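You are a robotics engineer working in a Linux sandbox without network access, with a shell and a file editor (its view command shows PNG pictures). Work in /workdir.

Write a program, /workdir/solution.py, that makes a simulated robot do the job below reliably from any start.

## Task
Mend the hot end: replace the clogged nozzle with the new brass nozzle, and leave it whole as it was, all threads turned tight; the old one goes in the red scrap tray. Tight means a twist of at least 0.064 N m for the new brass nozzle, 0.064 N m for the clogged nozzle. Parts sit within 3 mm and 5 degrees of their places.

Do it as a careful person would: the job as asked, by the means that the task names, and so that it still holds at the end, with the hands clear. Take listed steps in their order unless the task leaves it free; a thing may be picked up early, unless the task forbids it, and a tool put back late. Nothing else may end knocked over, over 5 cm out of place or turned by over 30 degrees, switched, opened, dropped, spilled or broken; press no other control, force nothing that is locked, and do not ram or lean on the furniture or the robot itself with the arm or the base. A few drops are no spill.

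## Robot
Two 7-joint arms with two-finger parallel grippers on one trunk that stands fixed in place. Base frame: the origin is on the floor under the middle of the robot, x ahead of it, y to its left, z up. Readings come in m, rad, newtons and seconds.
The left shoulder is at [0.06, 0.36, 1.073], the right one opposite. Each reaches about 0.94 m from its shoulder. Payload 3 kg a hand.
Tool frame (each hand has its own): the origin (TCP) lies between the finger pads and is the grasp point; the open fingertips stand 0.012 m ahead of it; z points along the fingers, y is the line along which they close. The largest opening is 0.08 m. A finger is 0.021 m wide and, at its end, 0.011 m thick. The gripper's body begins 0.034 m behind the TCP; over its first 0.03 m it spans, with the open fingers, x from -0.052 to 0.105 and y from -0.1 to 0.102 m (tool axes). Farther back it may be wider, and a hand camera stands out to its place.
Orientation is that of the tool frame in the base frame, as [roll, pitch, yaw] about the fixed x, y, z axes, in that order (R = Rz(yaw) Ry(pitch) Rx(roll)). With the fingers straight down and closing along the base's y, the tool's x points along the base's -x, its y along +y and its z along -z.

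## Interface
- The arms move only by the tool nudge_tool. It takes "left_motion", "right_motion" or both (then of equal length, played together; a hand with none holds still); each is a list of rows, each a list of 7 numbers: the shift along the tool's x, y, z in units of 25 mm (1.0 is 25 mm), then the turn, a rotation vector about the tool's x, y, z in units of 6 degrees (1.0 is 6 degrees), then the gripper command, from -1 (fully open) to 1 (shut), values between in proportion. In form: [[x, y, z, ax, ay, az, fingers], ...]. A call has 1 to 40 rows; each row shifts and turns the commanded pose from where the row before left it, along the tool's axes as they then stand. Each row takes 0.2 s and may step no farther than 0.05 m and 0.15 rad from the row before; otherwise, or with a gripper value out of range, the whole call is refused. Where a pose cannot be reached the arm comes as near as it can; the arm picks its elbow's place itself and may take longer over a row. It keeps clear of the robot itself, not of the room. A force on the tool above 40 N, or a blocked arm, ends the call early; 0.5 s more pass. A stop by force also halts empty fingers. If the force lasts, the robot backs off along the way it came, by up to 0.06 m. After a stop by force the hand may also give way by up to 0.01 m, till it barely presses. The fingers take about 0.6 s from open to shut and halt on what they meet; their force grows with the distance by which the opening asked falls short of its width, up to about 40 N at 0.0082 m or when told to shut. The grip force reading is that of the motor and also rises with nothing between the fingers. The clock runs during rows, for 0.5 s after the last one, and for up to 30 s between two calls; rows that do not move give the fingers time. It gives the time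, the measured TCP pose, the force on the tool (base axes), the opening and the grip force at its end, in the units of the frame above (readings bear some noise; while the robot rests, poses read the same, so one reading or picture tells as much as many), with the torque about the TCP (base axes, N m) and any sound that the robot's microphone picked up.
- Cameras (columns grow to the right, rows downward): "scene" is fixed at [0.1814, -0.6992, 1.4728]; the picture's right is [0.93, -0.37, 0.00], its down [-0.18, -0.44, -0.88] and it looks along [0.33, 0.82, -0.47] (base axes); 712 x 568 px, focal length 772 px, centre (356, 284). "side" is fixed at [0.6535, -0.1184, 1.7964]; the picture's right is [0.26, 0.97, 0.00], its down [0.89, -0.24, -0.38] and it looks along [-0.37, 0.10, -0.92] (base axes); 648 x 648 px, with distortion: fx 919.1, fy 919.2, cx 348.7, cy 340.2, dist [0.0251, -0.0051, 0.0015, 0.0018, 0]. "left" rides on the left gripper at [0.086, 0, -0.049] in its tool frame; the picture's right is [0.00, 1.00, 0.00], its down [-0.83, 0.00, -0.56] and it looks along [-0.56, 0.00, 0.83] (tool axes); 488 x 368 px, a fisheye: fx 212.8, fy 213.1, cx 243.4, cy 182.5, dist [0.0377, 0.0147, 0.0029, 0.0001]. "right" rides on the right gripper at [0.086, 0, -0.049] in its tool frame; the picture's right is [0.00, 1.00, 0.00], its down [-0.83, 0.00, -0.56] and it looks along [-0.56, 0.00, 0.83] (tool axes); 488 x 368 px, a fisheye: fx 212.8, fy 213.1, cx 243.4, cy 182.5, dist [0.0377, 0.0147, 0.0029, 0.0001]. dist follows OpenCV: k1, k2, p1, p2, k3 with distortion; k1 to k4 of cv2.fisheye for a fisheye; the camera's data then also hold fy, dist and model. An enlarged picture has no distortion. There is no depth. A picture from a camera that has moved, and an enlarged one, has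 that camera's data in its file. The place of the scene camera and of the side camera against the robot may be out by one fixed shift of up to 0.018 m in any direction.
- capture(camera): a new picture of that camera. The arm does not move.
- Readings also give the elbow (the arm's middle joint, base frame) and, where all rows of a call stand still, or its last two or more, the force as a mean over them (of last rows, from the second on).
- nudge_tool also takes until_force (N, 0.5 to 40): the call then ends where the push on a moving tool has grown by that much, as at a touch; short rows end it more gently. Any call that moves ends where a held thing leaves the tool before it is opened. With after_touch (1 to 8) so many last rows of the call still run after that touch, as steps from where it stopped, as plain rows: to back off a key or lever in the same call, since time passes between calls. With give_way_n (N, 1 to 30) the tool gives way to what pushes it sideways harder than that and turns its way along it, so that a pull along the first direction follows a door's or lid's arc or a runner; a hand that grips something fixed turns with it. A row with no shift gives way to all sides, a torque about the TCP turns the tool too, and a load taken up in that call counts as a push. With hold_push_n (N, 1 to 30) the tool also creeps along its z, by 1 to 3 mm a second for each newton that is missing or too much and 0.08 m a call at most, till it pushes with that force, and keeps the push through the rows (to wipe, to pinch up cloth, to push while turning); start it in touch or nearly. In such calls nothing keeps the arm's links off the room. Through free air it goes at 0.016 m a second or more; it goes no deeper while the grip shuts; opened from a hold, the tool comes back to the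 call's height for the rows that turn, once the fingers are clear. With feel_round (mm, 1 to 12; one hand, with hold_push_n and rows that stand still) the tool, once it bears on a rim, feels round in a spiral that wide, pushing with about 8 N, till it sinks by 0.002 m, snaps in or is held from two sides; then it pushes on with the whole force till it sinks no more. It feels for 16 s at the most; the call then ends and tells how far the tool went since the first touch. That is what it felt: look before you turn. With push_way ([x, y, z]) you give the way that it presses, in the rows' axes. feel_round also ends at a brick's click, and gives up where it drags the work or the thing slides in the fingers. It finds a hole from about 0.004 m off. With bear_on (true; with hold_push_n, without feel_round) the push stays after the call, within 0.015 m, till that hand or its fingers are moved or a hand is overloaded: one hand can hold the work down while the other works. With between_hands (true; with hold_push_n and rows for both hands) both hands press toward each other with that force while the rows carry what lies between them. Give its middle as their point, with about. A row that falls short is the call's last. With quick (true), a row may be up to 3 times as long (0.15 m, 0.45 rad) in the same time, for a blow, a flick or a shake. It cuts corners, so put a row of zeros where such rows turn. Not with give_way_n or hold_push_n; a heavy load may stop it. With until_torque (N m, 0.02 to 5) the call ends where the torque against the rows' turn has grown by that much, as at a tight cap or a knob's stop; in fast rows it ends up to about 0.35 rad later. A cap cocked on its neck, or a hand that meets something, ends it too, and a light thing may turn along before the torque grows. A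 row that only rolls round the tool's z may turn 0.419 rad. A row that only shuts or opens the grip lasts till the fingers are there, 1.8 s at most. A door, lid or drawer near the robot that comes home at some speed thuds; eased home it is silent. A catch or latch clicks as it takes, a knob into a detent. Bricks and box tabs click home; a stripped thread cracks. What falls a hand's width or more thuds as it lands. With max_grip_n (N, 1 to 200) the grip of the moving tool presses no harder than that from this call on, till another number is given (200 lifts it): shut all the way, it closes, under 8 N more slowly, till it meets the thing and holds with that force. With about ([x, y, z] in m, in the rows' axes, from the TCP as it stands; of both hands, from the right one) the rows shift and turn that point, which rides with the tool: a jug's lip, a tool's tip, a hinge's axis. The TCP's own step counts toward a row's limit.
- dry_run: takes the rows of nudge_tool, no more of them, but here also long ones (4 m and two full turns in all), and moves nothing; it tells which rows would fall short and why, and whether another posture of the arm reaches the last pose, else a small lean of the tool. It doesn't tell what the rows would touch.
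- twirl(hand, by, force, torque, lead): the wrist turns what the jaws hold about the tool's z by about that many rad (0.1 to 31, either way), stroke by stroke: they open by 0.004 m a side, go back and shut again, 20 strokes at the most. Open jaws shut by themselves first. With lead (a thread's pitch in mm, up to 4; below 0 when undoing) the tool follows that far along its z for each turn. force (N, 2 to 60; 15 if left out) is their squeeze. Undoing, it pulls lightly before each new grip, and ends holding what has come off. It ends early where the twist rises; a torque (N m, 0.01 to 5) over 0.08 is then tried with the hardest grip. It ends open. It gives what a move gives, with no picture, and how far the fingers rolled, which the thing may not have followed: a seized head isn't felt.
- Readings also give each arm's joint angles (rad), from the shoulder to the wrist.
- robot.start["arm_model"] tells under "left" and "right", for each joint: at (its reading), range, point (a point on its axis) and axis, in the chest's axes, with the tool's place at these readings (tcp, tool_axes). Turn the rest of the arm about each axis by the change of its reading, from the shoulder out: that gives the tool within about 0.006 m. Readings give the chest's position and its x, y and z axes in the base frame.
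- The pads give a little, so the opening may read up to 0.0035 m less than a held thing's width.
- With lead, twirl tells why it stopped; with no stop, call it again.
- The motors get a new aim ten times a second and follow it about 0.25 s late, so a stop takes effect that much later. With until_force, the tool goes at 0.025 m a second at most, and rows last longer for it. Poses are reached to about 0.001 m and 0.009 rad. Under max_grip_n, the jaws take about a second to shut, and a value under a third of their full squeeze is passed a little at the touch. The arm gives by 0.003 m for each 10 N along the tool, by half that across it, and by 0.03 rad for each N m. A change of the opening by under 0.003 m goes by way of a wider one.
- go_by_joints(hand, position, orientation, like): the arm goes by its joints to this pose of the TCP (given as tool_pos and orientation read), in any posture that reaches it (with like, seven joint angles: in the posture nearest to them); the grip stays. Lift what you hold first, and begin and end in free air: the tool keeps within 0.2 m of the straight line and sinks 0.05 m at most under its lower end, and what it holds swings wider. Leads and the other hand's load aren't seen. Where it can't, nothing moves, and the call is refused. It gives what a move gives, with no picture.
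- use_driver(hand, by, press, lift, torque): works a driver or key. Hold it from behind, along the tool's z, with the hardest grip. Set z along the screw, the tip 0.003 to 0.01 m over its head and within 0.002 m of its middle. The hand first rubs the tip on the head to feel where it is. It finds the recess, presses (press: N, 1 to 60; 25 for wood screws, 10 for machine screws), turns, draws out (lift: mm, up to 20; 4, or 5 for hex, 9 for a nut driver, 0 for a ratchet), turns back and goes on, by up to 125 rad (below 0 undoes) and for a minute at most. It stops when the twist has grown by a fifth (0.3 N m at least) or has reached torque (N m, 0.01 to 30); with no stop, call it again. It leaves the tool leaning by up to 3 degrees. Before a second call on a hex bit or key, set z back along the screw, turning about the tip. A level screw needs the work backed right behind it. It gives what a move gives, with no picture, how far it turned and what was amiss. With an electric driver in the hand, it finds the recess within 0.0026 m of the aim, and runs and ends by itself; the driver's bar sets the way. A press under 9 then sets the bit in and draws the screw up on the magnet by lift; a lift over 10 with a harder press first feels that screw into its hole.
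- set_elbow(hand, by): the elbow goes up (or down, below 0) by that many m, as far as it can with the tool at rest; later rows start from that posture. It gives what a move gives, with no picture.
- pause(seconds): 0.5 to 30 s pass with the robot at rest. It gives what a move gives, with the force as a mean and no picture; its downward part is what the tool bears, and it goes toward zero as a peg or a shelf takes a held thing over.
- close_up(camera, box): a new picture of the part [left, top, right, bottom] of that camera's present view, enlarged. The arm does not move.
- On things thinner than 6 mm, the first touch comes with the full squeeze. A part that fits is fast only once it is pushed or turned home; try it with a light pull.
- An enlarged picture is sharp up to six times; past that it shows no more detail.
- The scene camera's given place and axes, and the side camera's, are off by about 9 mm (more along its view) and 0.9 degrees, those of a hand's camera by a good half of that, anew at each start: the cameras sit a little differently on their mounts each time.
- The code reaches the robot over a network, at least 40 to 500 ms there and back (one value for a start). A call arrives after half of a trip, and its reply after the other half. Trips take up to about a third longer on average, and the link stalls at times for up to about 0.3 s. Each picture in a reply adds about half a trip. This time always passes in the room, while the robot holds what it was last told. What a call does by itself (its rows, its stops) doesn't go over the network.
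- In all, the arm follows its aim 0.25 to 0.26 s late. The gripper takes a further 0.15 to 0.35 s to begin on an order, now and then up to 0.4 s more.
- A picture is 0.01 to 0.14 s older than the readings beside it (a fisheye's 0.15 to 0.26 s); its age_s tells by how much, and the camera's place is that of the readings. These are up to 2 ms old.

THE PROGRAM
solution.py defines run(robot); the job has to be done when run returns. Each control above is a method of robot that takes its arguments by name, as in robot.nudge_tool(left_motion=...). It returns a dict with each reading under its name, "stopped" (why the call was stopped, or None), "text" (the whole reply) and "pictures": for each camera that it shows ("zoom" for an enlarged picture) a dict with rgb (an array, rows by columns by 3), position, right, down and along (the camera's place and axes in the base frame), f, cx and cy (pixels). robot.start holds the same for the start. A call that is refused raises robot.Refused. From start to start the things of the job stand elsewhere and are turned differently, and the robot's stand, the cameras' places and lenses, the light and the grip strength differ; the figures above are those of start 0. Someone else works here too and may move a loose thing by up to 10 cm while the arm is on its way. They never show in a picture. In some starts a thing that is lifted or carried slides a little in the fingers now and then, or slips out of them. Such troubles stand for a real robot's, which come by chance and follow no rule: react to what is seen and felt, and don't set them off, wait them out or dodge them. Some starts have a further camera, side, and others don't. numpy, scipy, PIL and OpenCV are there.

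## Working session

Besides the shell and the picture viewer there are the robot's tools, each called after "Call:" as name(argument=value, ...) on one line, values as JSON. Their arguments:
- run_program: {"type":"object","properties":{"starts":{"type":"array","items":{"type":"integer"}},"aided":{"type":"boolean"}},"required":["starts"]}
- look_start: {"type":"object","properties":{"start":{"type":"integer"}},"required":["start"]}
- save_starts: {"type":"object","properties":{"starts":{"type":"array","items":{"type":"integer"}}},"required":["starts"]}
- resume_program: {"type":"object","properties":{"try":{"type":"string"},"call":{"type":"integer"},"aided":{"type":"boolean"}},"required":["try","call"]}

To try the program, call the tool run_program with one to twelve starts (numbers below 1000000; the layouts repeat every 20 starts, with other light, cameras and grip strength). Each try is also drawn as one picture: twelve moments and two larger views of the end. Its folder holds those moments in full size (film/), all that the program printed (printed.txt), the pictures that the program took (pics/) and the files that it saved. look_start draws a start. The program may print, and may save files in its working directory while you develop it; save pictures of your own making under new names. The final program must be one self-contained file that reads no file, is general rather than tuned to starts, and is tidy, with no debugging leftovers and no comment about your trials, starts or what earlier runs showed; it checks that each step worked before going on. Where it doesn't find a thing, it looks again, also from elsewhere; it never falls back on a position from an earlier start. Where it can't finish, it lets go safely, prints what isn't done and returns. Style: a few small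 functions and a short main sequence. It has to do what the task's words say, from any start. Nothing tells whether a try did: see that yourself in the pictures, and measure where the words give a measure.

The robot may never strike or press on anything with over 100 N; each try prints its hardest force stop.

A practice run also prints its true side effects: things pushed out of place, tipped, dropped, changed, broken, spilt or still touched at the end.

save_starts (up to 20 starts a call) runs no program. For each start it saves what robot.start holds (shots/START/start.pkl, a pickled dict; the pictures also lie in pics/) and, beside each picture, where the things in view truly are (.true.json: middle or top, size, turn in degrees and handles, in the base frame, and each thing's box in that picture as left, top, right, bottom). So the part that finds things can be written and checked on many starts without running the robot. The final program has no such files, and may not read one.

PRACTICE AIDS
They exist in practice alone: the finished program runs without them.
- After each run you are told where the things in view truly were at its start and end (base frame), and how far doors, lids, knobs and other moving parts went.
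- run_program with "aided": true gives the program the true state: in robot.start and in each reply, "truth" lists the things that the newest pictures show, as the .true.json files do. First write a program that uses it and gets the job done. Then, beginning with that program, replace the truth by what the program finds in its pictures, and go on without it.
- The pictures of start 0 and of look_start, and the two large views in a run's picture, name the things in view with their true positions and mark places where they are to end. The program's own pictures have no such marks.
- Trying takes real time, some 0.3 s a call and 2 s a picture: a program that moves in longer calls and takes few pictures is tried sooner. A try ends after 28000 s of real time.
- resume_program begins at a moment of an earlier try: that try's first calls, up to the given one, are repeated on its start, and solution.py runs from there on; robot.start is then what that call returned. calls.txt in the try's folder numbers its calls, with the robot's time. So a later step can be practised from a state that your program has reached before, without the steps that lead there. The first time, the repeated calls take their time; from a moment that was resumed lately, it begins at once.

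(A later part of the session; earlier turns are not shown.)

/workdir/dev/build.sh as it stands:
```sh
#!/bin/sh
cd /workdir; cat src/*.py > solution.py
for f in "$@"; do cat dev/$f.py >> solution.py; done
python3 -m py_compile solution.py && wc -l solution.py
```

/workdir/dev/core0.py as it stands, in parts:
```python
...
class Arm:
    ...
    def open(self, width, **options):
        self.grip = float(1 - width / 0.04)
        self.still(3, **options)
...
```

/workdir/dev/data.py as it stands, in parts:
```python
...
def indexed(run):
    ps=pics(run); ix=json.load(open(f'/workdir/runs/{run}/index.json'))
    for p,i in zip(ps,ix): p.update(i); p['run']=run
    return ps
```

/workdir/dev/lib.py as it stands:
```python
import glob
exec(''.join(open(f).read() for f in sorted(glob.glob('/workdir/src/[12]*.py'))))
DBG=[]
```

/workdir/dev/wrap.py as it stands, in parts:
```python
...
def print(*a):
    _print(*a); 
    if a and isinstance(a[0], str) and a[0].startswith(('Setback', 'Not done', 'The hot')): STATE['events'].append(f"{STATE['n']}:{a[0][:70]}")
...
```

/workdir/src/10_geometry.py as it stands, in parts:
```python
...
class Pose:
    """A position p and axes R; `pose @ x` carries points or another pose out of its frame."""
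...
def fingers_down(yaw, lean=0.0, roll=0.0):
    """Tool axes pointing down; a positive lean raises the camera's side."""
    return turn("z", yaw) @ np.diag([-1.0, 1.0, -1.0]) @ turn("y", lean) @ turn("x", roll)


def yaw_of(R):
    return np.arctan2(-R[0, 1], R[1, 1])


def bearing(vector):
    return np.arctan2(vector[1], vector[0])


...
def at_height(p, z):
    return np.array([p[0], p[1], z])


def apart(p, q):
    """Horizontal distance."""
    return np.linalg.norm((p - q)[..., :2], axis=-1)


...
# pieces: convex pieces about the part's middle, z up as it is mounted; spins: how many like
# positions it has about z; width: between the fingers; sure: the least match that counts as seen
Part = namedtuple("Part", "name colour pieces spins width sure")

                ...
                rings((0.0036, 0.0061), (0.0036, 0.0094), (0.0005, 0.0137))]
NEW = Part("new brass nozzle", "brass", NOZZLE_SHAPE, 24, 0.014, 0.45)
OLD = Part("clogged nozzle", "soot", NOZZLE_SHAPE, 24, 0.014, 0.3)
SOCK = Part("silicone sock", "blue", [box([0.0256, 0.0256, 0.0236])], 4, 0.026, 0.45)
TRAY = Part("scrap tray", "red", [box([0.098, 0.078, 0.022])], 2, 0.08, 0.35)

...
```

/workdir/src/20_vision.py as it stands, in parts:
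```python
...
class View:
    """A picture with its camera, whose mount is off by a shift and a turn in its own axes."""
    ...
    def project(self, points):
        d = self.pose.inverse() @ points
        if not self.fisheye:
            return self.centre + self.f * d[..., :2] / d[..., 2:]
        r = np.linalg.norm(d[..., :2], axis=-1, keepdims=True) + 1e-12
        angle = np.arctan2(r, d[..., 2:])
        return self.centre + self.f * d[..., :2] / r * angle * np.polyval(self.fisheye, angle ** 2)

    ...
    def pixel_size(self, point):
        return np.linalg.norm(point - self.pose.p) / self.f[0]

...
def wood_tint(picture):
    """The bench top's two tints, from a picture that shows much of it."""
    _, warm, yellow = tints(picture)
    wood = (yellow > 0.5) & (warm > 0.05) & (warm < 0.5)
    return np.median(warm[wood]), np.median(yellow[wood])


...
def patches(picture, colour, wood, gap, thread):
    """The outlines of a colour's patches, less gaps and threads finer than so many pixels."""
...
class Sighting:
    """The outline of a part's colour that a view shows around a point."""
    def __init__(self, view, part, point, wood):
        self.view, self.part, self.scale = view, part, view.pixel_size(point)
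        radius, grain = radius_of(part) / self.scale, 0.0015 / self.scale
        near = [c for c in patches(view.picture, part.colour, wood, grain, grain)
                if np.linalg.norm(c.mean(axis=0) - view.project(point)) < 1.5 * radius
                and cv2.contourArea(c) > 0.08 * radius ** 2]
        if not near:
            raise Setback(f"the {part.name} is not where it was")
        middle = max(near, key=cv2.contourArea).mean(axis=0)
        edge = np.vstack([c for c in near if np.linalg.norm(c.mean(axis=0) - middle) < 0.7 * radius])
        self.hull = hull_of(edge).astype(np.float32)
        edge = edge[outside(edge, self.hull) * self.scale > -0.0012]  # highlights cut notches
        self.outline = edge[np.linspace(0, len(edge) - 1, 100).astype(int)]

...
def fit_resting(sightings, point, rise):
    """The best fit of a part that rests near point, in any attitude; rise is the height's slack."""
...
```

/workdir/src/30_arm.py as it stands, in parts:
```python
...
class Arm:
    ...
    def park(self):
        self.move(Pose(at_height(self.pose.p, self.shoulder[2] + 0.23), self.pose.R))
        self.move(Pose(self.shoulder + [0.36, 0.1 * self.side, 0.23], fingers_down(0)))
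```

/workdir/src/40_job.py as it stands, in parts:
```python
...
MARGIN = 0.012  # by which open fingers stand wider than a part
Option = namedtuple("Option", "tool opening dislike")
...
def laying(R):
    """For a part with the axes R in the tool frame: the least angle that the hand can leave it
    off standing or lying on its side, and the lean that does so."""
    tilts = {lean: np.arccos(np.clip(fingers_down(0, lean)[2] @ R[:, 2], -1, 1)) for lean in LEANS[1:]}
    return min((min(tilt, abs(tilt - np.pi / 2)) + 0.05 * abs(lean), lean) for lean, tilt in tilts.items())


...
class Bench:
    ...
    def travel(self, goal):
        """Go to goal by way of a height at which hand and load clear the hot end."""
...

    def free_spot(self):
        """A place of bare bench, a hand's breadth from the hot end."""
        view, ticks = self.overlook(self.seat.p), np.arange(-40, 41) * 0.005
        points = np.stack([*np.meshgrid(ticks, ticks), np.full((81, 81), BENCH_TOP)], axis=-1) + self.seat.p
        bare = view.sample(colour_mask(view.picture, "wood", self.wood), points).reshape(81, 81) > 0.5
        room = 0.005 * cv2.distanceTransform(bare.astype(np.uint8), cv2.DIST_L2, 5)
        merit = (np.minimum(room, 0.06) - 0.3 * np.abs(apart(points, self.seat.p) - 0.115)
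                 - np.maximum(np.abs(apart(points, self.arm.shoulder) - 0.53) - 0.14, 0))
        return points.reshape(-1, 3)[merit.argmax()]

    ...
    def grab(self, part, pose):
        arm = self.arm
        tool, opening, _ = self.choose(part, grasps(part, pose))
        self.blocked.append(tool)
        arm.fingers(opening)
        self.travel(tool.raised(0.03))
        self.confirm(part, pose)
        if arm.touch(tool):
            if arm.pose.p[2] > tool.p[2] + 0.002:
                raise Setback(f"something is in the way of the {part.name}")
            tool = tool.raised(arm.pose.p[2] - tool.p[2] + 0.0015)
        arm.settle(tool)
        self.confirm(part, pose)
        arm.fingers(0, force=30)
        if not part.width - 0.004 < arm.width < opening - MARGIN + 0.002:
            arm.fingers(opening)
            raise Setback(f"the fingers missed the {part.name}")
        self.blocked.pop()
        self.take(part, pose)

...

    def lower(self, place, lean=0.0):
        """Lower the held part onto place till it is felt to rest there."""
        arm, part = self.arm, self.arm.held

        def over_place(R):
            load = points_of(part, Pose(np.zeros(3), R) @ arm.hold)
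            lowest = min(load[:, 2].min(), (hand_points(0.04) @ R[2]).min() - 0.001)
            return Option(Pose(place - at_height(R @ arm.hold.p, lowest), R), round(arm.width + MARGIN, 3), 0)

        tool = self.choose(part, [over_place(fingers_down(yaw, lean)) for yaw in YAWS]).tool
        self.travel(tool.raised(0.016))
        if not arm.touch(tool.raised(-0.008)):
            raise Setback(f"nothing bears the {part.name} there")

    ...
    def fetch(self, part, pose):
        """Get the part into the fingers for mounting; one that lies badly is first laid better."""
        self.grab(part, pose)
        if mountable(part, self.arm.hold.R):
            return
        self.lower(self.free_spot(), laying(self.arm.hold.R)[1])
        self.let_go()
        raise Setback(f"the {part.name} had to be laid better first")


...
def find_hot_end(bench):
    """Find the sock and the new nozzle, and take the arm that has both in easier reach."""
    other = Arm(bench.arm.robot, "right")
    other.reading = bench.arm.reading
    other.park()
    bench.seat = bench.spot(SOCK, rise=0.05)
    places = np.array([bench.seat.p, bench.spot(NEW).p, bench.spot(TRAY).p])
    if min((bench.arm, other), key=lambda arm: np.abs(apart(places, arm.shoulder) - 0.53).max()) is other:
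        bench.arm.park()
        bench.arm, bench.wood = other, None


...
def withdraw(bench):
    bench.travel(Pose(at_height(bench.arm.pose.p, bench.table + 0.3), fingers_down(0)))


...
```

View /workdir/m.png

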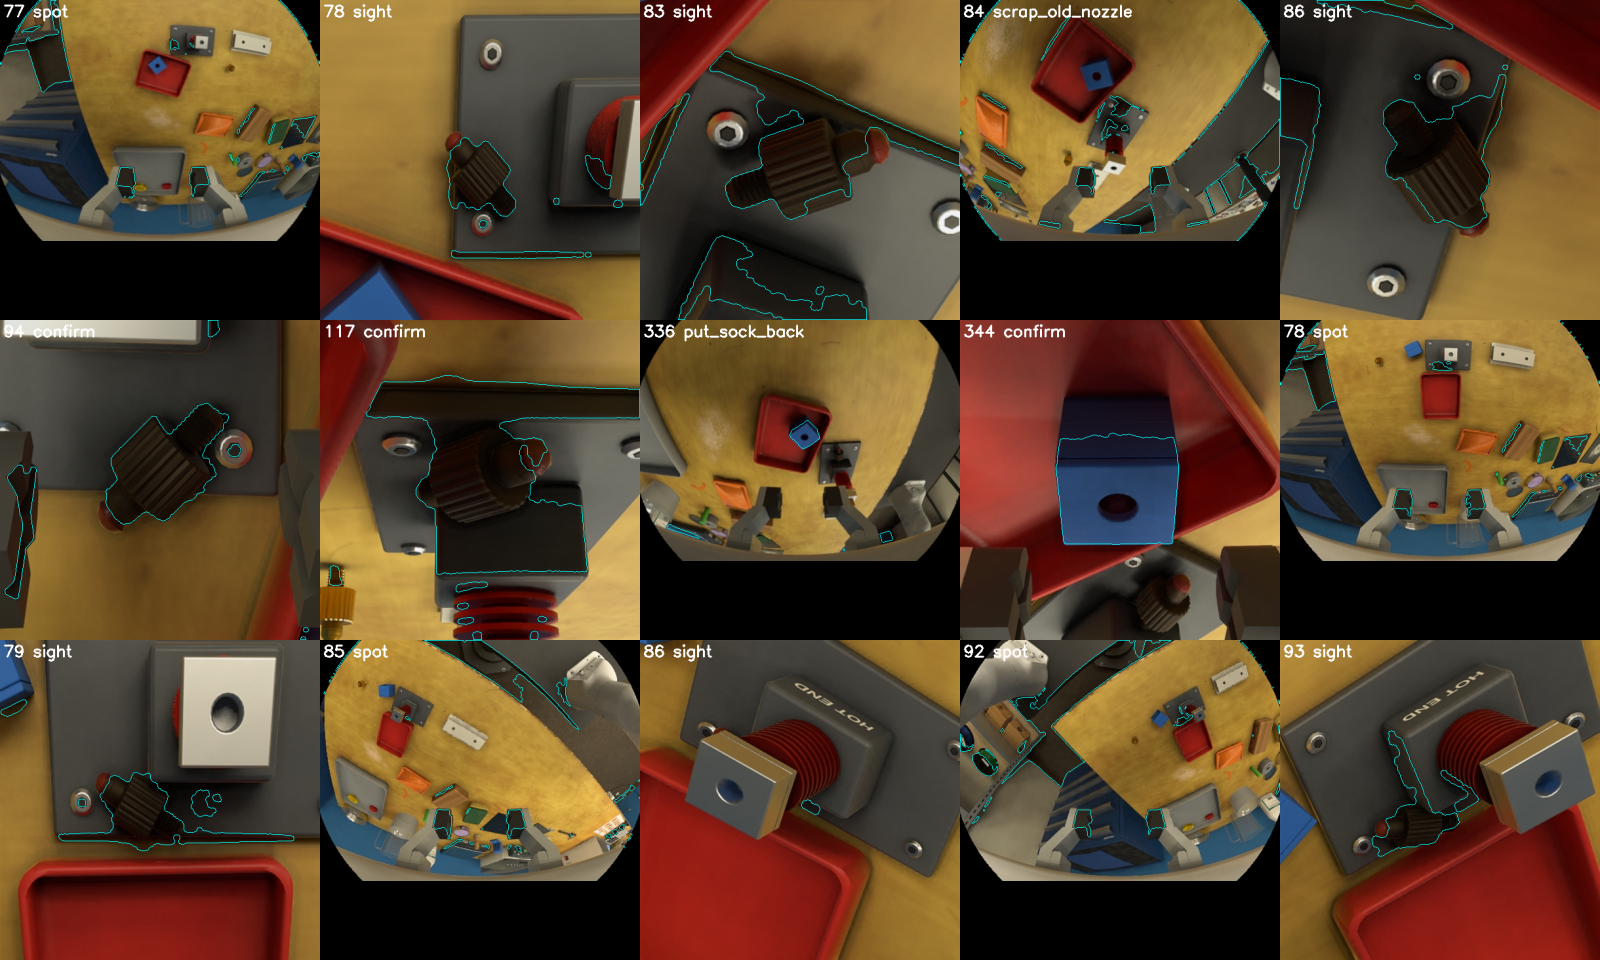

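```bash
cd /workdir; cat > dev/ed.py <<'E'
class F:
    def __init__(s,p): s.p='/workdir/src/'+p; s.s=open(s.p).read()
    def rep(s,a,b):
        assert s.s.count(a)==1,(s.s.count(a),a); s.s=s.s.replace(a,b); open(s.p,'w').write(s.s)
G,V,A,J=[F(n) for n in ('10_geometry.py','20_vision.py','30_arm.py','40_job.py')]
E
cd dev; python3 - <<'E'
from ed import *
G.rep('''# positions it has about z; width: between the fingers; sure: the least match that counts as seen
Part = namedtuple("Part", "name colour pieces spins width sure")''','''# positions it has about z; width: between the fingers; leeway: by how much a grasp may lack depth;
# sure: the least match that counts as seen
Part = namedtuple("Part", "name colour pieces spins width leeway sure")''')
G.rep('24, 0.014, 0.45)','24, 0.014, 0.003, 0.45)'); G.rep('24, 0.014, 0.3)','24, 0.014, 0.003, 0.3)')
G.rep('4, 0.026, 0.45)','4, 0.026, 0.013, 0.45)'); G.rep('2, 0.08, 0.35)','2, 0.08, 0, 0.35)')
J.rep('tool.p[2] + 0.002:\n                raise','tool.p[2] + part.leeway:\n                raise')
J.rep('''    def free_spot(self):
        """A place of bare bench, a hand's breadth from the hot end."""''','''    def free_spot(self, distance=0.115):
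        """A place of bare bench, about so far from the hot end."""''')
J.rep('apart(points, self.seat.p) - 0.115)','apart(points, self.seat.p) - distance)')
J.rep('''    def lower(self, place, lean=0.0):
        """Lower the held part onto place till it is felt to rest there."""
        arm, part = self.arm, self.arm.held
''','''    def lower(self, place, lean=0.0, sideways=False):
        """Lower the held part onto place till it is felt to rest there.

        With sideways, the hand's side faces the hot end, so that it has room turned round, too.
        """
        arm, part = self.arm, self.arm.held
''')
J.rep('''            return Option(Pose(place - at_height(R @ arm.hold.p, lowest), R), round(arm.width + MARGIN, 3), 0)
''','''            dislike = 5 * sideways * abs(np.cos(yaw_of(R) - bearing(place - self.seat.p)))
            return Option(Pose(place - at_height(R @ arm.hold.p, lowest), R), round(arm.width + MARGIN, 3), dislike)
''')
J.rep('self.lower(self.free_spot(), laying(self.arm.hold.R)[1])','self.lower(self.free_spot(0.145), laying(self.arm.hold.R)[1], sideways=True)')
J.rep('''    bench.travel(Pose(at_height(bench.arm.pose.p, bench.table + 0.3), fingers_down(0)))''','''    bench.arm.park()''')
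V.rep('''        near = [c for c in patches(view.picture, part.colour, wood, grain, grain)
''','''        thread = 3 * grain if part is OLD else grain  # dark edges and shadows hang on to soot
        near = [c for c in patches(view.picture, part.colour, wood, grain, thread)
''')
E
cat > t12.py <<'E'
from data import *
from lib import *
for run in ['023_start16','023_start8','023_start17','023_start5','023_start3','022_start18','021_start3']:
    ps=indexed(run); wood=wood_tint([p for p in ps if 'zoom' not in p['file'] and p['call']<30][-1]); out=[]
    for p in ps:
        t=p['truth']['clogged nozzle']
        if 'scrap_old_nozzle' in p['why'] and 'zoom' in p['file'] and t and not p['held'] and len(out)<9:
            v=View(p,np.array(p['mount'])); c=np.array(t['centre'])
            if np.abs(v.project(c)-v.centre*0-v.size/2).max()>v.size[0]*0.3 or v.pixel_size(c)*v.size[0]>0.11: continue
            try:
                pose,q=fit_resting([Sighting(v,OLD,c,wood)],c,0.004); out.append(f"{p['call']}:{q:.2f}/{1000*apart(pose.p,c):.0f}")
            except Setback: out.append(f"{p['call']}:-")
    print(run,*out)
E
python3 t12.py; sed -i 's/thread = 3 \* grain/thread = 1 * grain/' ../src/20_vision.py; python3 t12.py;  sed -i 's/thread = 1 \* grain/thread = 3 * grain/' ../src/20_vision.py
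```

```text
023_start16 78:0.46/2 83:0.34/7 86:0.37/7 94:0.76/1 102:0.61/0 107:0.53/2 110:0.30/8 117:0.35/57 125:0.60/1
023_start8 79:0.39/1 116:0.37/1 153:0.39/0 190:0.44/0
023_start17 83:0.29/4
023_start5 85:0.47/3 90:0.64/2 93:0.51/4 99:0.47/4 102:0.56/4
023_start3 77:0.53/1 82:0.34/9 85:0.33/11 91:0.49/8 97:0.12/18
022_start18 73:0.69/3 75:0.67/7 81:0.57/3 83:0.50/5 86:0.62/6 93:0.56/3 95:0.51/5 98:0.62/5 105:0.56/2
021_start3 74:0.75/3 77:0.66/3 84:0.60/3 86:0.84/3 89:0.75/2 96:0.58/3 98:0.69/3 101:0.74/2 108:0.59/3
023_start16 78:0.52/1 83:0.17/7 86:0.33/4 94:0.73/1 102:0.64/1 107:0.41/5 110:0.06/8 117:0.43/57 125:0.67/1
023_start8 79:0.01/17 116:0.03/4 153:0.03/4 190:0.03/4
023_start17 83:0.48/4
023_start5 85:0.72/2 90:0.78/1 93:0.77/3 99:0.41/30 102:0.28/38
023_start3 77:0.53/3 82:0.34/10 85:0.34/10 91:0.47/7 97:0.11/23
022_start18 73:0.75/2 75:0.72/7 81:0.75/2 83:0.51/7 86:0.64/5 93:0.75/2 95:0.54/8 98:0.64/5 105:0.75/2
021_start3 74:0.73/2 77:0.66/4 84:0.81/1 86:0.83/3 89:0.76/3 96:0.80/2 98:0.75/2 101:0.73/2 108:0.83/2
```

```bash
cd /workdir/dev; sed -i 's/thread = 3 \* grain/thread = 2.2 * grain/' ../src/20_vision.py; python3 t12.py; ./build.sh wrap
```

```text
023_start16 78:0.46/2 83:0.13/8 86:0.34/11 94:0.77/1 102:0.62/1 107:0.52/2 110:0.14/8 117:0.43/57 125:0.64/1
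023_start8 79:0.16/3 116:0.19/3 153:0.17/3 190:0.17/2
023_start17 83:0.46/4
023_start5 85:0.56/2 90:0.71/1 93:0.69/3 99:0.42/27 102:0.57/7
023_start3 77:0.54/2 82:0.33/9 85:0.32/11 91:0.48/8 97:0.03/8
022_start18 73:0.72/2 75:0.69/7 81:0.72/2 83:0.53/8 86:0.60/4 93:0.74/2 95:0.50/8 98:0.64/6 105:0.73/2
021_start3 74:0.73/2 77:0.66/4 84:0.72/3 86:0.83/3 89:0.76/3 96:0.60/3 98:0.69/3 101:0.74/2 108:0.71/4
960 solution.py
```

Call:
run_program(starts=[3,16,17,18,20,21,22,23,24,25,26,27], aided=true)

```text
start 3: the program ran to its end; ended at 445 s after 153 calls; force stops 0; side effects: none; picture: runs/024_start3/film.png
truly, at the start (base frame, m): new brass nozzle middle [0.379, 0.249, 0.913], turned 97.0 degrees; silicone sock middle [0.435, 0.06, 0.972], turned -90.0 degrees; clogged nozzle middle [0.435, 0.06, 0.976], turned -90.0 degrees; scrap top [0.435, -0.09, 0.904], turned -90.0 degrees; sanding block middle [0.635, 0.265, 0.914], turned -18.0 degrees; sponge middle [0.66, 0.375, 0.916]; filament end middle [0.6, 0.435, 0.901], turned -90.0 degrees; printed test pin middle [0.77, 0.235, 0.925], turned -90.0 degrees; printed box cover middle [0.64, 0.14, 0.907], turned -99.0 degrees; printed fit gauge middle [0.8, 0.3, 0.914], turned -70.0 degrees; nozzle holder middle [0.425, 0.195, 0.907], turned -90.0 degrees; bed glue tin middle [0.82, 0.41, 0.91], turned -114.0 degrees; red scrap tray middle [0.435, -0.09, 0.911], turned -90.0 degrees; peeled brim middle [0.735, 0.126, 0.9], turned 40.0 degrees; spare build plate middle [0.69, 0.54, 0.902], turned -83.0 degrees; felt dauber middle [0.835, 0.5, 0.935], turned -90.0 degrees
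truly, at the end (base frame, m): new brass nozzle middle [0.435, 0.06, 0.976], turned 98.0 degrees; silicone sock middle [0.435, 0.06, 0.972], turned -90.0 degrees; clogged nozzle middle [0.439, -0.091, 0.917], turned 84.0 degrees; scrap top [0.435, -0.09, 0.904], turned -90.0 degrees; filament end middle [0.6, 0.435, 0.901], turned -90.0 degrees
                                                                                                                                                                                                                                                                                                                                                                                                                                                                                                                                                                                                                                                                                                                                                                                                                                                                                                                                                                                                                                                                                                                                                                                                                                                                                                                                                                                                                                                                                                                                                                                                                                                                                                                                                                                                                                                                                                                                                                                                                                                                                                                                 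                                                                                                                                                                                                                                                                                                                                                                                                                                
EVENTS 153:The hot end is mended.

start 16: the program ran to its end; ended at 505 s after 153 calls; force stops 0; side effects: none; picture: runs/024_start16/film.png
truly, at the start (base frame, m): new brass nozzle middle [0.534, 0.048, 0.913], turned -37.0 degrees; silicone sock middle [0.485, -0.04, 0.972], turned -90.0 degrees; clogged nozzle middle [0.485, -0.04, 0.976], turned -90.0 degrees; scrap top [0.554, -0.1, 0.904], turned -108.0 degrees; nozzle holder middle [0.475, 0.095, 0.907], turned -90.0 degrees; sanding block middle [0.685, 0.165, 0.914], turned -18.0 degrees; red scrap tray middle [0.554, -0.1, 0.911], turned -108.0 degrees; printed box cover middle [0.69, 0.04, 0.907], turned -99.0 degrees; sponge middle [0.71, 0.275, 0.916]; filament end middle [0.65, 0.335, 0.901], turned -90.0 degrees; printed test pin middle [0.82, 0.135, 0.925], turned -90.0 degrees; peeled brim middle [0.785, 0.026, 0.9], turned 40.0 degrees; sample tray middle [0.91, -0.14, 0.914], turned -90.0 degrees; printed fit gauge middle [0.85, 0.2, 0.914], turned -70.0 degrees
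truly, at the end (base frame, m): new brass nozzle middle [0.485, -0.04, 0.976], turned -169.0 degrees; silicone sock middle [0.485, -0.04, 0.972], turned -90.0 degrees; clogged nozzle middle [0.557, -0.101, 0.917], turned -170.0 degrees; scrap top [0.554, -0.1, 0.904], turned -108.0 degrees
                                                                                                                                                                                                                                                                                                                                                                                                                                                                                                                                                                                                                                                                                                                                                                                                                                                                                                                                                                                                                                                                                                                                                                                                                                                                                                                                                                                                                                                                                                                                                                                                                                                                                                                                                                                                                                                                                                                                                                                                                                                                                                                                                                                          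                                                                                                                                                                                                                                                                                                                                                                       
EVENTS 153:The hot end is mended.

start 17: the program ran to its end; ended at 585 s after 188 calls; force stops 0; side effects: none; picture: runs/024_start17/film.png
truly, at the start (base frame, m): new brass nozzle middle [0.263, 0.043, 0.913], turned 71.0 degrees; silicone sock middle [0.335, 0.01, 0.972], turned -90.0 degrees; clogged nozzle middle [0.335, 0.01, 0.976], turned -90.0 degrees; scrap top [0.317, -0.081, 0.904], turned 171.0 degrees; sanding block middle [0.535, 0.215, 0.914], turned -18.0 degrees; sponge middle [0.56, 0.325, 0.916]; printed test pin middle [0.67, 0.185, 0.925], turned -90.0 degrees; filament end middle [0.5, 0.385, 0.901], turned -90.0 degrees; printed box cover middle [0.54, 0.09, 0.907], turned -99.0 degrees; printed fit gauge middle [0.7, 0.25, 0.914], turned -70.0 degrees; nozzle holder middle [0.325, 0.145, 0.907], turned -90.0 degrees; peeled brim middle [0.635, 0.076, 0.9], turned 40.0 degrees; bed glue tin middle [0.72, 0.36, 0.91], turned -114.0 degrees; spare build plate middle [0.59, 0.49, 0.902], turned -83.0 degrees; felt dauber middle [0.735, 0.45, 0.935], turned -90.0 degrees; glue tin lid middle [0.79, 0.3, 0.904], turned -90.0 degrees
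truly, at the end (base frame, m): new brass nozzle middle [0.335, 0.01, 0.976], turned -9.0 degrees; silicone sock middle [0.335, 0.01, 0.972], turned -90.0 degrees; clogged nozzle middle [0.319, -0.082, 0.917], turned -143.0 degrees; scrap top [0.317, -0.081, 0.904], turned 171.0 degrees; sponge middle [0.56, 0.325, 0.916]; spare build plate middle [0.59, 0.49, 0.902], turned -83.0 degrees
                                                                                                                                                                                                                                                                                                                                                                                                                                                                                                                                                                                                                                                                                                                                                                                                                                                                                                                                                                                                                                                                                                                                                                                                                                                                                                                                                                                                                                                                                                                                                                                                                                                                                                                                                                                                                                                                                                                                                                                                                                                                                     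                                                                                                                                                                                                                                                                                                                                                                             
EVENTS 93:Setback: the new brass nozzle has moved ; 135:Setback: the new nozzle is not in the block ; 188:The hot end is mended.

start 18: the program ran to its end; ended at 553 s after 236 calls; force stops 0; side effects: none; picture: runs/024_start18/film.png
truly, at the start (base frame, m): new brass nozzle middle [0.459, 0.128, 0.913], turned 4.0 degrees; silicone sock middle [0.385, 0.06, 0.972], turned -90.0 degrees; clogged nozzle middle [0.385, 0.06, 0.976], turned -90.0 degrees; scrap top [0.471, 0.011, 0.904], turned 47.0 degrees; sanding block middle [0.585, 0.265, 0.914], turned -18.0 degrees; sponge middle [0.61, 0.375, 0.916]; nozzle holder middle [0.375, 0.195, 0.907], turned -90.0 degrees; filament end middle [0.55, 0.435, 0.901], turned -90.0 degrees; printed box cover middle [0.59, 0.14, 0.907], turned -99.0 degrees; sample tray middle [0.81, -0.04, 0.914], turned -90.0 degrees; red scrap tray middle [0.471, 0.011, 0.911], turned 47.0 degrees; printed test pin middle [0.72, 0.235, 0.925], turned -90.0 degrees; printed fit gauge middle [0.75, 0.3, 0.914], turned -70.0 degrees; spare build plate middle [0.64, 0.54, 0.902], turned -83.0 degrees; sample gear middle [0.91, -0.09, 0.91], turned -90.0 degrees; peeled brim middle [0.685, 0.126, 0.9], turned 40.0 degrees
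truly, at the end (base frame, m): new brass nozzle middle [0.528, 0.07, 0.907], turned 51.0 degrees; silicone sock middle [0.319, -0.036, 0.912], turned -60.0 degrees; clogged nozzle middle [0.473, 0.008, 0.917], turned 154.0 degrees; scrap top [0.473, 0.01, 0.904], turned 48.0 degrees; sponge middle [0.61, 0.375, 0.916]
                                                                                                                                                                                                                                                                                                                                                                                                                                                                                                                                                                                                                                                                                                                                                                                                                                                                                                                                                                                                                                                                                                                                                                                                                                                                                                                                                                                                                                                                                                                                                                                                                                                                                                                                                                                                                                                                                                       
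EVENTS 90:Setback: the new brass nozzle has moved ; 106:Setback: something is in the way of the new brass nozzle ; 122:Setback: something is in the way of the new brass nozzle ; 138:Setback: something is in the way of the new brass nozzle ; 154:Setback: something is in the way of the new brass nozzle ; 170:Setback: something is in the way of the new brass nozzle ; 186:Setback: something is in the way of the new brass nozzle ; 202:Setback: something is in the way of the new brass nozzle ; 218:Setback: something is in the way of the new brass nozzle ; 234:Setback: something is in the way of the new brass nozzle ; 236:Not done: screw in new nozzle, put sock back

start 20: the program ran to its end; ended at 675 s after 163 calls; force stops 0; side effects: none; picture: runs/024_start20/film.png
truly, at the start (base frame, m): new brass nozzle middle [0.41, -0.084, 0.913], turned -115.0 degrees; silicone sock middle [0.485, 0.01, 0.972], turned -90.0 degrees; clogged nozzle middle [0.485, 0.01, 0.976], turned -90.0 degrees; scrap top [0.485, -0.14, 0.904], turned -90.0 degrees; red scrap tray middle [0.485, -0.14, 0.911], turned -90.0 degrees; nozzle holder middle [0.475, 0.145, 0.907], turned -90.0 degrees; sanding block middle [0.685, 0.215, 0.914], turned -18.0 degrees; printed box cover middle [0.69, 0.09, 0.907], turned -99.0 degrees; sponge middle [0.71, 0.325, 0.916]; printed test pin middle [0.82, 0.185, 0.925], turned -90.0 degrees; peeled brim middle [0.785, 0.076, 0.9], turned 40.0 degrees
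truly, at the end (base frame, m): new brass nozzle middle [0.485, 0.01, 0.976], turned -130.0 degrees; silicone sock middle [0.485, 0.01, 0.972], turned -91.0 degrees; clogged nozzle middle [0.486, -0.141, 0.917], turned -161.0 degrees; scrap top [0.485, -0.141, 0.904], turned -90.0 degrees
                                                                                                                                                                                                                                                                                                                                                                                                                                                                                                                                                                                                                                                                                                                                                                                                                                                                                                                                                                                                                                                                                                                                                                                                                                                                                                                                                                                                                                                                                                                                                                                                                                                                                                                                                                                                                                                                                                                                                                                                                                                                                                                                                                                           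                                                                                                                                                                                                                                                                                                                                                                      
EVENTS 163:The hot end is mended.

start 21: the program ran to its end; ended at 458 s after 165 calls; force stops 0; side effects: none; picture: runs/024_start21/film.png
truly, at the start (base frame, m): new brass nozzle middle [0.274, 0.036, 0.913], turned -84.0 degrees; silicone sock middle [0.335, 0.06, 0.972], turned -90.0 degrees; clogged nozzle middle [0.335, 0.06, 0.976], turned -90.0 degrees; scrap top [0.335, -0.09, 0.904], turned -90.0 degrees; sanding block middle [0.535, 0.265, 0.914], turned -18.0 degrees; sponge middle [0.56, 0.375, 0.916]; printed test pin middle [0.67, 0.235, 0.925], turned -90.0 degrees; printed fit gauge middle [0.7, 0.3, 0.914], turned -70.0 degrees; printed box cover middle [0.54, 0.14, 0.907], turned -99.0 degrees; filament end middle [0.5, 0.435, 0.901], turned -90.0 degrees; peeled brim middle [0.635, 0.126, 0.9], turned 40.0 degrees; bed glue tin middle [0.72, 0.41, 0.91], turned -114.0 degrees; nozzle holder middle [0.325, 0.195, 0.907], turned -90.0 degrees; glue tin lid middle [0.79, 0.35, 0.904], turned -90.0 degrees; soaking tub middle [0.81, 0.18, 0.938], turned -90.0 degrees; sample tray middle [0.76, -0.04, 0.914], turned -90.0 degrees
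truly, at the end (base frame, m): new brass nozzle middle [0.335, 0.06, 0.976], turned -100.0 degrees; silicone sock middle [0.335, 0.06, 0.972], turned -90.0 degrees; clogged nozzle middle [0.337, -0.089, 0.917], turned -14.0 degrees; scrap top [0.335, -0.09, 0.904], turned -90.0 degrees; filament end middle [0.5, 0.435, 0.901], turned -90.0 degrees; sponge middle [0.56, 0.375, 0.916]; spare build plate middle [0.59, 0.54, 0.902], turned -83.0 degrees
                                                                                                                                                                                                                                                                                                                                                                                                                                                                                                                                                                                                                                                                                                                                                                                                                                                                                                                                                                                                                                                                                                                                                                                                                                                                                                                                                                                                                                                                                                                                                                                                                                                                                                                                                                                                                                                                                                                                                                                                                      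                                                                                                                                                                                                                                                                                                                                                                                                                                                                                                                                           
EVENTS 165:The hot end is mended.

start 22: the program ran to its end; ended at 463 s after 159 calls; force stops 0; side effects: none; picture: runs/024_start22/film.png
truly, at the start (base frame, m): new brass nozzle middle [0.299, 0.181, 0.913], turned 121.0 degrees; silicone sock middle [0.385, 0.11, 0.972], turned -90.0 degrees; clogged nozzle middle [0.385, 0.11, 0.976], turned -90.0 degrees; scrap top [0.326, 0.031, 0.904], turned 160.0 degrees; nozzle holder middle [0.375, 0.245, 0.907], turned -90.0 degrees; sanding block middle [0.585, 0.315, 0.914], turned -18.0 degrees; red scrap tray middle [0.326, 0.031, 0.911], turned 160.0 degrees; sponge middle [0.61, 0.425, 0.916]; printed box cover middle [0.59, 0.19, 0.907], turned -99.0 degrees; filament end middle [0.549, 0.485, 0.901], turned -90.0 degrees; printed test pin middle [0.72, 0.285, 0.925], turned -90.0 degrees
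truly, at the end (base frame, m): new brass nozzle middle [0.385, 0.11, 0.976], turned 134.0 degrees; silicone sock middle [0.385, 0.11, 0.972], turned -90.0 degrees; clogged nozzle middle [0.328, 0.031, 0.917], turned 158.0 degrees; scrap top [0.326, 0.031, 0.904], turned 160.0 degrees; filament end middle [0.549, 0.485, 0.901], turned -90.0 degrees; sponge middle [0.61, 0.425, 0.916]; sanding block middle [0.585, 0.315, 0.914], turned -18.0 degrees
                                                                                                                                                                                                                                                                                                                                                                                                                                                                                                                                                                                                                                                                                                                                                                                                                                                                                                                                                                                                                                                                                                                                                                                                                                                                                                                                                                                                                                                                                                                                                                                                                                                                                                                                                                                                                                                                                                                                                                                                                        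                                                                                                                                                                                                                                                                                                                                                                                                                                                                                                                                         
EVENTS 159:The hot end is mended.

start 23: the program ran to its end; ended at 461 s after 154 calls; force stops 0; side effects: none; picture: runs/024_start23/film.png
truly, at the start (base frame, m): new brass nozzle middle [0.379, 0.249, 0.913], turned 97.0 degrees; silicone sock middle [0.435, 0.06, 0.972], turned -90.0 degrees; clogged nozzle middle [0.435, 0.06, 0.976], turned -90.0 degrees; scrap top [0.435, -0.09, 0.904], turned -90.0 degrees; red scrap tray middle [0.435, -0.09, 0.911], turned -90.0 degrees; nozzle holder middle [0.425, 0.195, 0.907], turned -90.0 degrees; sanding block middle [0.635, 0.265, 0.914], turned -18.0 degrees; filament end middle [0.6, 0.435, 0.901], turned -90.0 degrees; sponge middle [0.66, 0.375, 0.916]; printed box cover middle [0.64, 0.14, 0.907], turned -99.0 degrees
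truly, at the end (base frame, m): new brass nozzle middle [0.435, 0.06, 0.976], turned 100.0 degrees; silicone sock middle [0.435, 0.06, 0.972], turned -90.0 degrees; clogged nozzle middle [0.439, -0.091, 0.917], turned -120.0 degrees; scrap top [0.435, -0.089, 0.904], turned -90.0 degrees; filament end middle [0.6, 0.435, 0.901], turned -90.0 degrees
                                                                                                                                                                                                                                                                                                                                                                                                                                                                                                                                                                                                                                                                                                                                                                                                                                                                                                                                                                                                                                                                                                                                                                                                                                                                                                                                                                                                                                                                                                                                                                                                                                                                                                                                                                                                                                                                                                                                                                                                                                                                                                                             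                                                                                                                                                                                                                                                                                                                                                                                                                                    
EVENTS 154:The hot end is mended.

start 24: the program ran to its end; ended at 525 s after 168 calls; force stops 0; side effects: none; picture: runs/024_start24/film.png
truly, at the start (base frame, m): new brass nozzle middle [0.422, 0.087, 0.913], turned 173.0 degrees; silicone sock middle [0.485, -0.04, 0.972], turned -90.0 degrees; clogged nozzle middle [0.485, -0.04, 0.976], turned -90.0 degrees; scrap top [0.485, -0.19, 0.904], turned -90.0 degrees; nozzle holder middle [0.475, 0.095, 0.907], turned -90.0 degrees; sanding block middle [0.685, 0.165, 0.914], turned -18.0 degrees; sponge middle [0.71, 0.275, 0.916]; red scrap tray middle [0.485, -0.19, 0.911], turned -90.0 degrees; printed box cover middle [0.69, 0.04, 0.907], turned -99.0 degrees; printed test pin middle [0.82, 0.135, 0.925], turned -90.0 degrees; peeled brim middle [0.785, 0.026, 0.9], turned 40.0 degrees; spare build plate middle [0.74, 0.44, 0.902], turned -83.0 degrees
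truly, at the end (base frame, m): new brass nozzle middle [0.485, -0.04, 0.976], turned 161.0 degrees; silicone sock middle [0.485, -0.04, 0.972], turned -90.0 degrees; clogged nozzle middle [0.489, -0.191, 0.917], turned -140.0 degrees; scrap top [0.485, -0.19, 0.904], turned -90.0 degrees
                                                                                                                                                                                                                                                                                                                                                                                                                                                                                                                                                                                                                                                                                                                                                                                                                                                                                                                                                                                                                                                                                                                                                                                                                                                                                                                                                                                                                                                                                                                                                                                                                                                                                                                                                                                                                                                                                                                                                                                                                                                                                                                                                                                           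                                                                                                                                                                                                                                                                                                          
EVENTS 152:Setback: the silicone sock does not go into its place ; 168:The hot end is mended.

start 25: the program ran to its end; ended at 473 s after 153 calls; force stops 0; side effects: none; picture: runs/024_start25/film.png
truly, at the start (base frame, m): new brass nozzle middle [0.522, 0.294, 0.913], turned -108.0 degrees; silicone sock middle [0.435, 0.11, 0.972], turned -90.0 degrees; clogged nozzle middle [0.435, 0.11, 0.976], turned -90.0 degrees; scrap top [0.435, -0.04, 0.904], turned -90.0 degrees; filament end middle [0.599, 0.485, 0.901], turned -90.0 degrees; sponge middle [0.66, 0.425, 0.916]; red scrap tray middle [0.435, -0.04, 0.911], turned -90.0 degrees; sanding block middle [0.635, 0.315, 0.914], turned -18.0 degrees; printed box cover middle [0.64, 0.19, 0.907], turned -99.0 degrees; nozzle holder middle [0.425, 0.245, 0.907], turned -90.0 degrees; sample tray middle [0.86, 0.01, 0.914], turned -90.0 degrees; peeled brim middle [0.735, 0.176, 0.9], turned 40.0 degrees; spare build plate middle [0.69, 0.59, 0.902], turned -83.0 degrees; printed test pin middle [0.77, 0.285, 0.925], turned -90.0 degrees; printed fit gauge middle [0.8, 0.35, 0.914], turned -70.0 degrees; sample gear middle [0.96, -0.04, 0.91], turned -90.0 degrees
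truly, at the end (base frame, m): new brass nozzle middle [0.435, 0.11, 0.976], turned -60.0 degrees; silicone sock middle [0.435, 0.11, 0.972], turned -90.0 degrees; clogged nozzle middle [0.44, -0.039, 0.917], turned -37.0 degrees; scrap top [0.435, -0.04, 0.904], turned -90.0 degrees; filament end middle [0.599, 0.485, 0.901], turned -90.0 degrees
                                                                                                                                                                                                                                                                                                                                                                                                                                                                                                                                                                                                                                                                                                                                                                                                                                                                                                                                                                                                                                                                                                                                                                                                                                                                                                                                                                                                                                                                                                                                                                                                                                                                                                                                                                                                                                                                                                                                                                                                                                                                                                                              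                                                                                                                                                                                                                                                                                                                                                                                                                                   
EVENTS 153:The hot end is mended.

start 26: the program ran to its end; ended at 599 s after 160 calls; force stops 0; side effects: none; picture: runs/024_start26/film.png
truly, at the start (base frame, m): new brass nozzle middle [0.378, 0.103, 0.913], turned -99.0 degrees; silicone sock middle [0.435, -0.04, 0.972], turned -90.0 degrees; clogged nozzle middle [0.435, -0.04, 0.976], turned -90.0 degrees; scrap top [0.435, -0.19, 0.904], turned -90.0 degrees; sanding block middle [0.635, 0.165, 0.914], turned -18.0 degrees; sponge middle [0.66, 0.275, 0.916]; filament end middle [0.6, 0.335, 0.901], turned -90.0 degrees; printed box cover middle [0.64, 0.04, 0.907], turned -99.0 degrees; printed test pin middle [0.77, 0.135, 0.925], turned -90.0 degrees; nozzle holder middle [0.425, 0.095, 0.907], turned -90.0 degrees; red scrap tray middle [0.435, -0.19, 0.911], turned -90.0 degrees; printed fit gauge middle [0.8, 0.2, 0.914], turned -70.0 degrees; peeled brim middle [0.735, 0.026, 0.9], turned 40.0 degrees; bed glue tin middle [0.82, 0.31, 0.91], turned -114.0 degrees; spare build plate middle [0.69, 0.44, 0.902], turned -83.0 degrees; felt dauber middle [0.835, 0.4, 0.935], turned -90.0 degrees
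truly, at the end (base frame, m): new brass nozzle middle [0.435, -0.04, 0.976], turned -95.0 degrees; silicone sock middle [0.435, -0.04, 0.972], turned -90.0 degrees; clogged nozzle middle [0.437, -0.191, 0.917], turned 149.0 degrees; scrap top [0.435, -0.19, 0.904], turned -90.0 degrees
                                                                                                                                                                                                                                                                                                                                                                                                                                                                                                                                                                                                                                                                                                                                                                                                                                                                                                                                                                                                                                                                                                                                                                                                                                                                                                                                                                                                                                                                                                                                                                                                                                                                                                                                                                                                                                                                                                                                                                                                                                                                                                                                                                                            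                                                                                                                                                                                                                                                                                                                                                                     
EVENTS 160:The hot end is mended.

start 27: the program ran to its end; ended at 696 s after 175 calls; force stops 0; side effects: none; picture: runs/024_start27/film.png
truly, at the start (base frame, m): new brass nozzle middle [0.252, 0.036, 0.913], turned -136.0 degrees; silicone sock middle [0.335, 0.06, 0.972], turned -90.0 degrees; clogged nozzle middle [0.335, 0.06, 0.976], turned -90.0 degrees; scrap top [0.335, -0.09, 0.904], turned -90.0 degrees; sponge middle [0.56, 0.375, 0.916]; sanding block middle [0.535, 0.265, 0.914], turned -18.0 degrees; filament end middle [0.499, 0.435, 0.901], turned -90.0 degrees; printed test pin middle [0.67, 0.235, 0.925], turned -90.0 degrees; printed fit gauge middle [0.7, 0.3, 0.914], turned -70.0 degrees; printed box cover middle [0.54, 0.14, 0.907], turned -99.0 degrees; bed glue tin middle [0.72, 0.41, 0.91], turned -114.0 degrees; spare build plate middle [0.59, 0.54, 0.902], turned -83.0 degrees; peeled brim middle [0.635, 0.126, 0.9], turned 40.0 degrees; felt dauber middle [0.735, 0.5, 0.935], turned -90.0 degrees; nozzle holder middle [0.325, 0.195, 0.907], turned -90.0 degrees; glue tin lid middle [0.79, 0.35, 0.904], turned -90.0 degrees
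truly, at the end (base frame, m): new brass nozzle middle [0.335, 0.06, 0.976], turned -55.0 degrees; silicone sock middle [0.335, 0.06, 0.972], turned -90.0 degrees; clogged nozzle middle [0.337, -0.091, 0.917], turned 174.0 degrees; scrap top [0.335, -0.09, 0.904], turned -90.0 degrees; sponge middle [0.56, 0.375, 0.916]; spare build plate middle [0.59, 0.54, 0.902], turned -83.0 degrees
                                                                                                                                                                                                                                                                                                                                                                                                                                                                                                                                                                                                                                                                                                                                                                                                                                                                                                                                                                                                                                                                                                                                                                                                                                                                                                                                                                                                                                                                                                                                                                                                                                                                                                                                                                                                                                                                                                                                                                                                                                                                                      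                                                                                                                                                                                                                                                                                                                                                                                                                                                                           
EVENTS 175:The hot end is mended.
```

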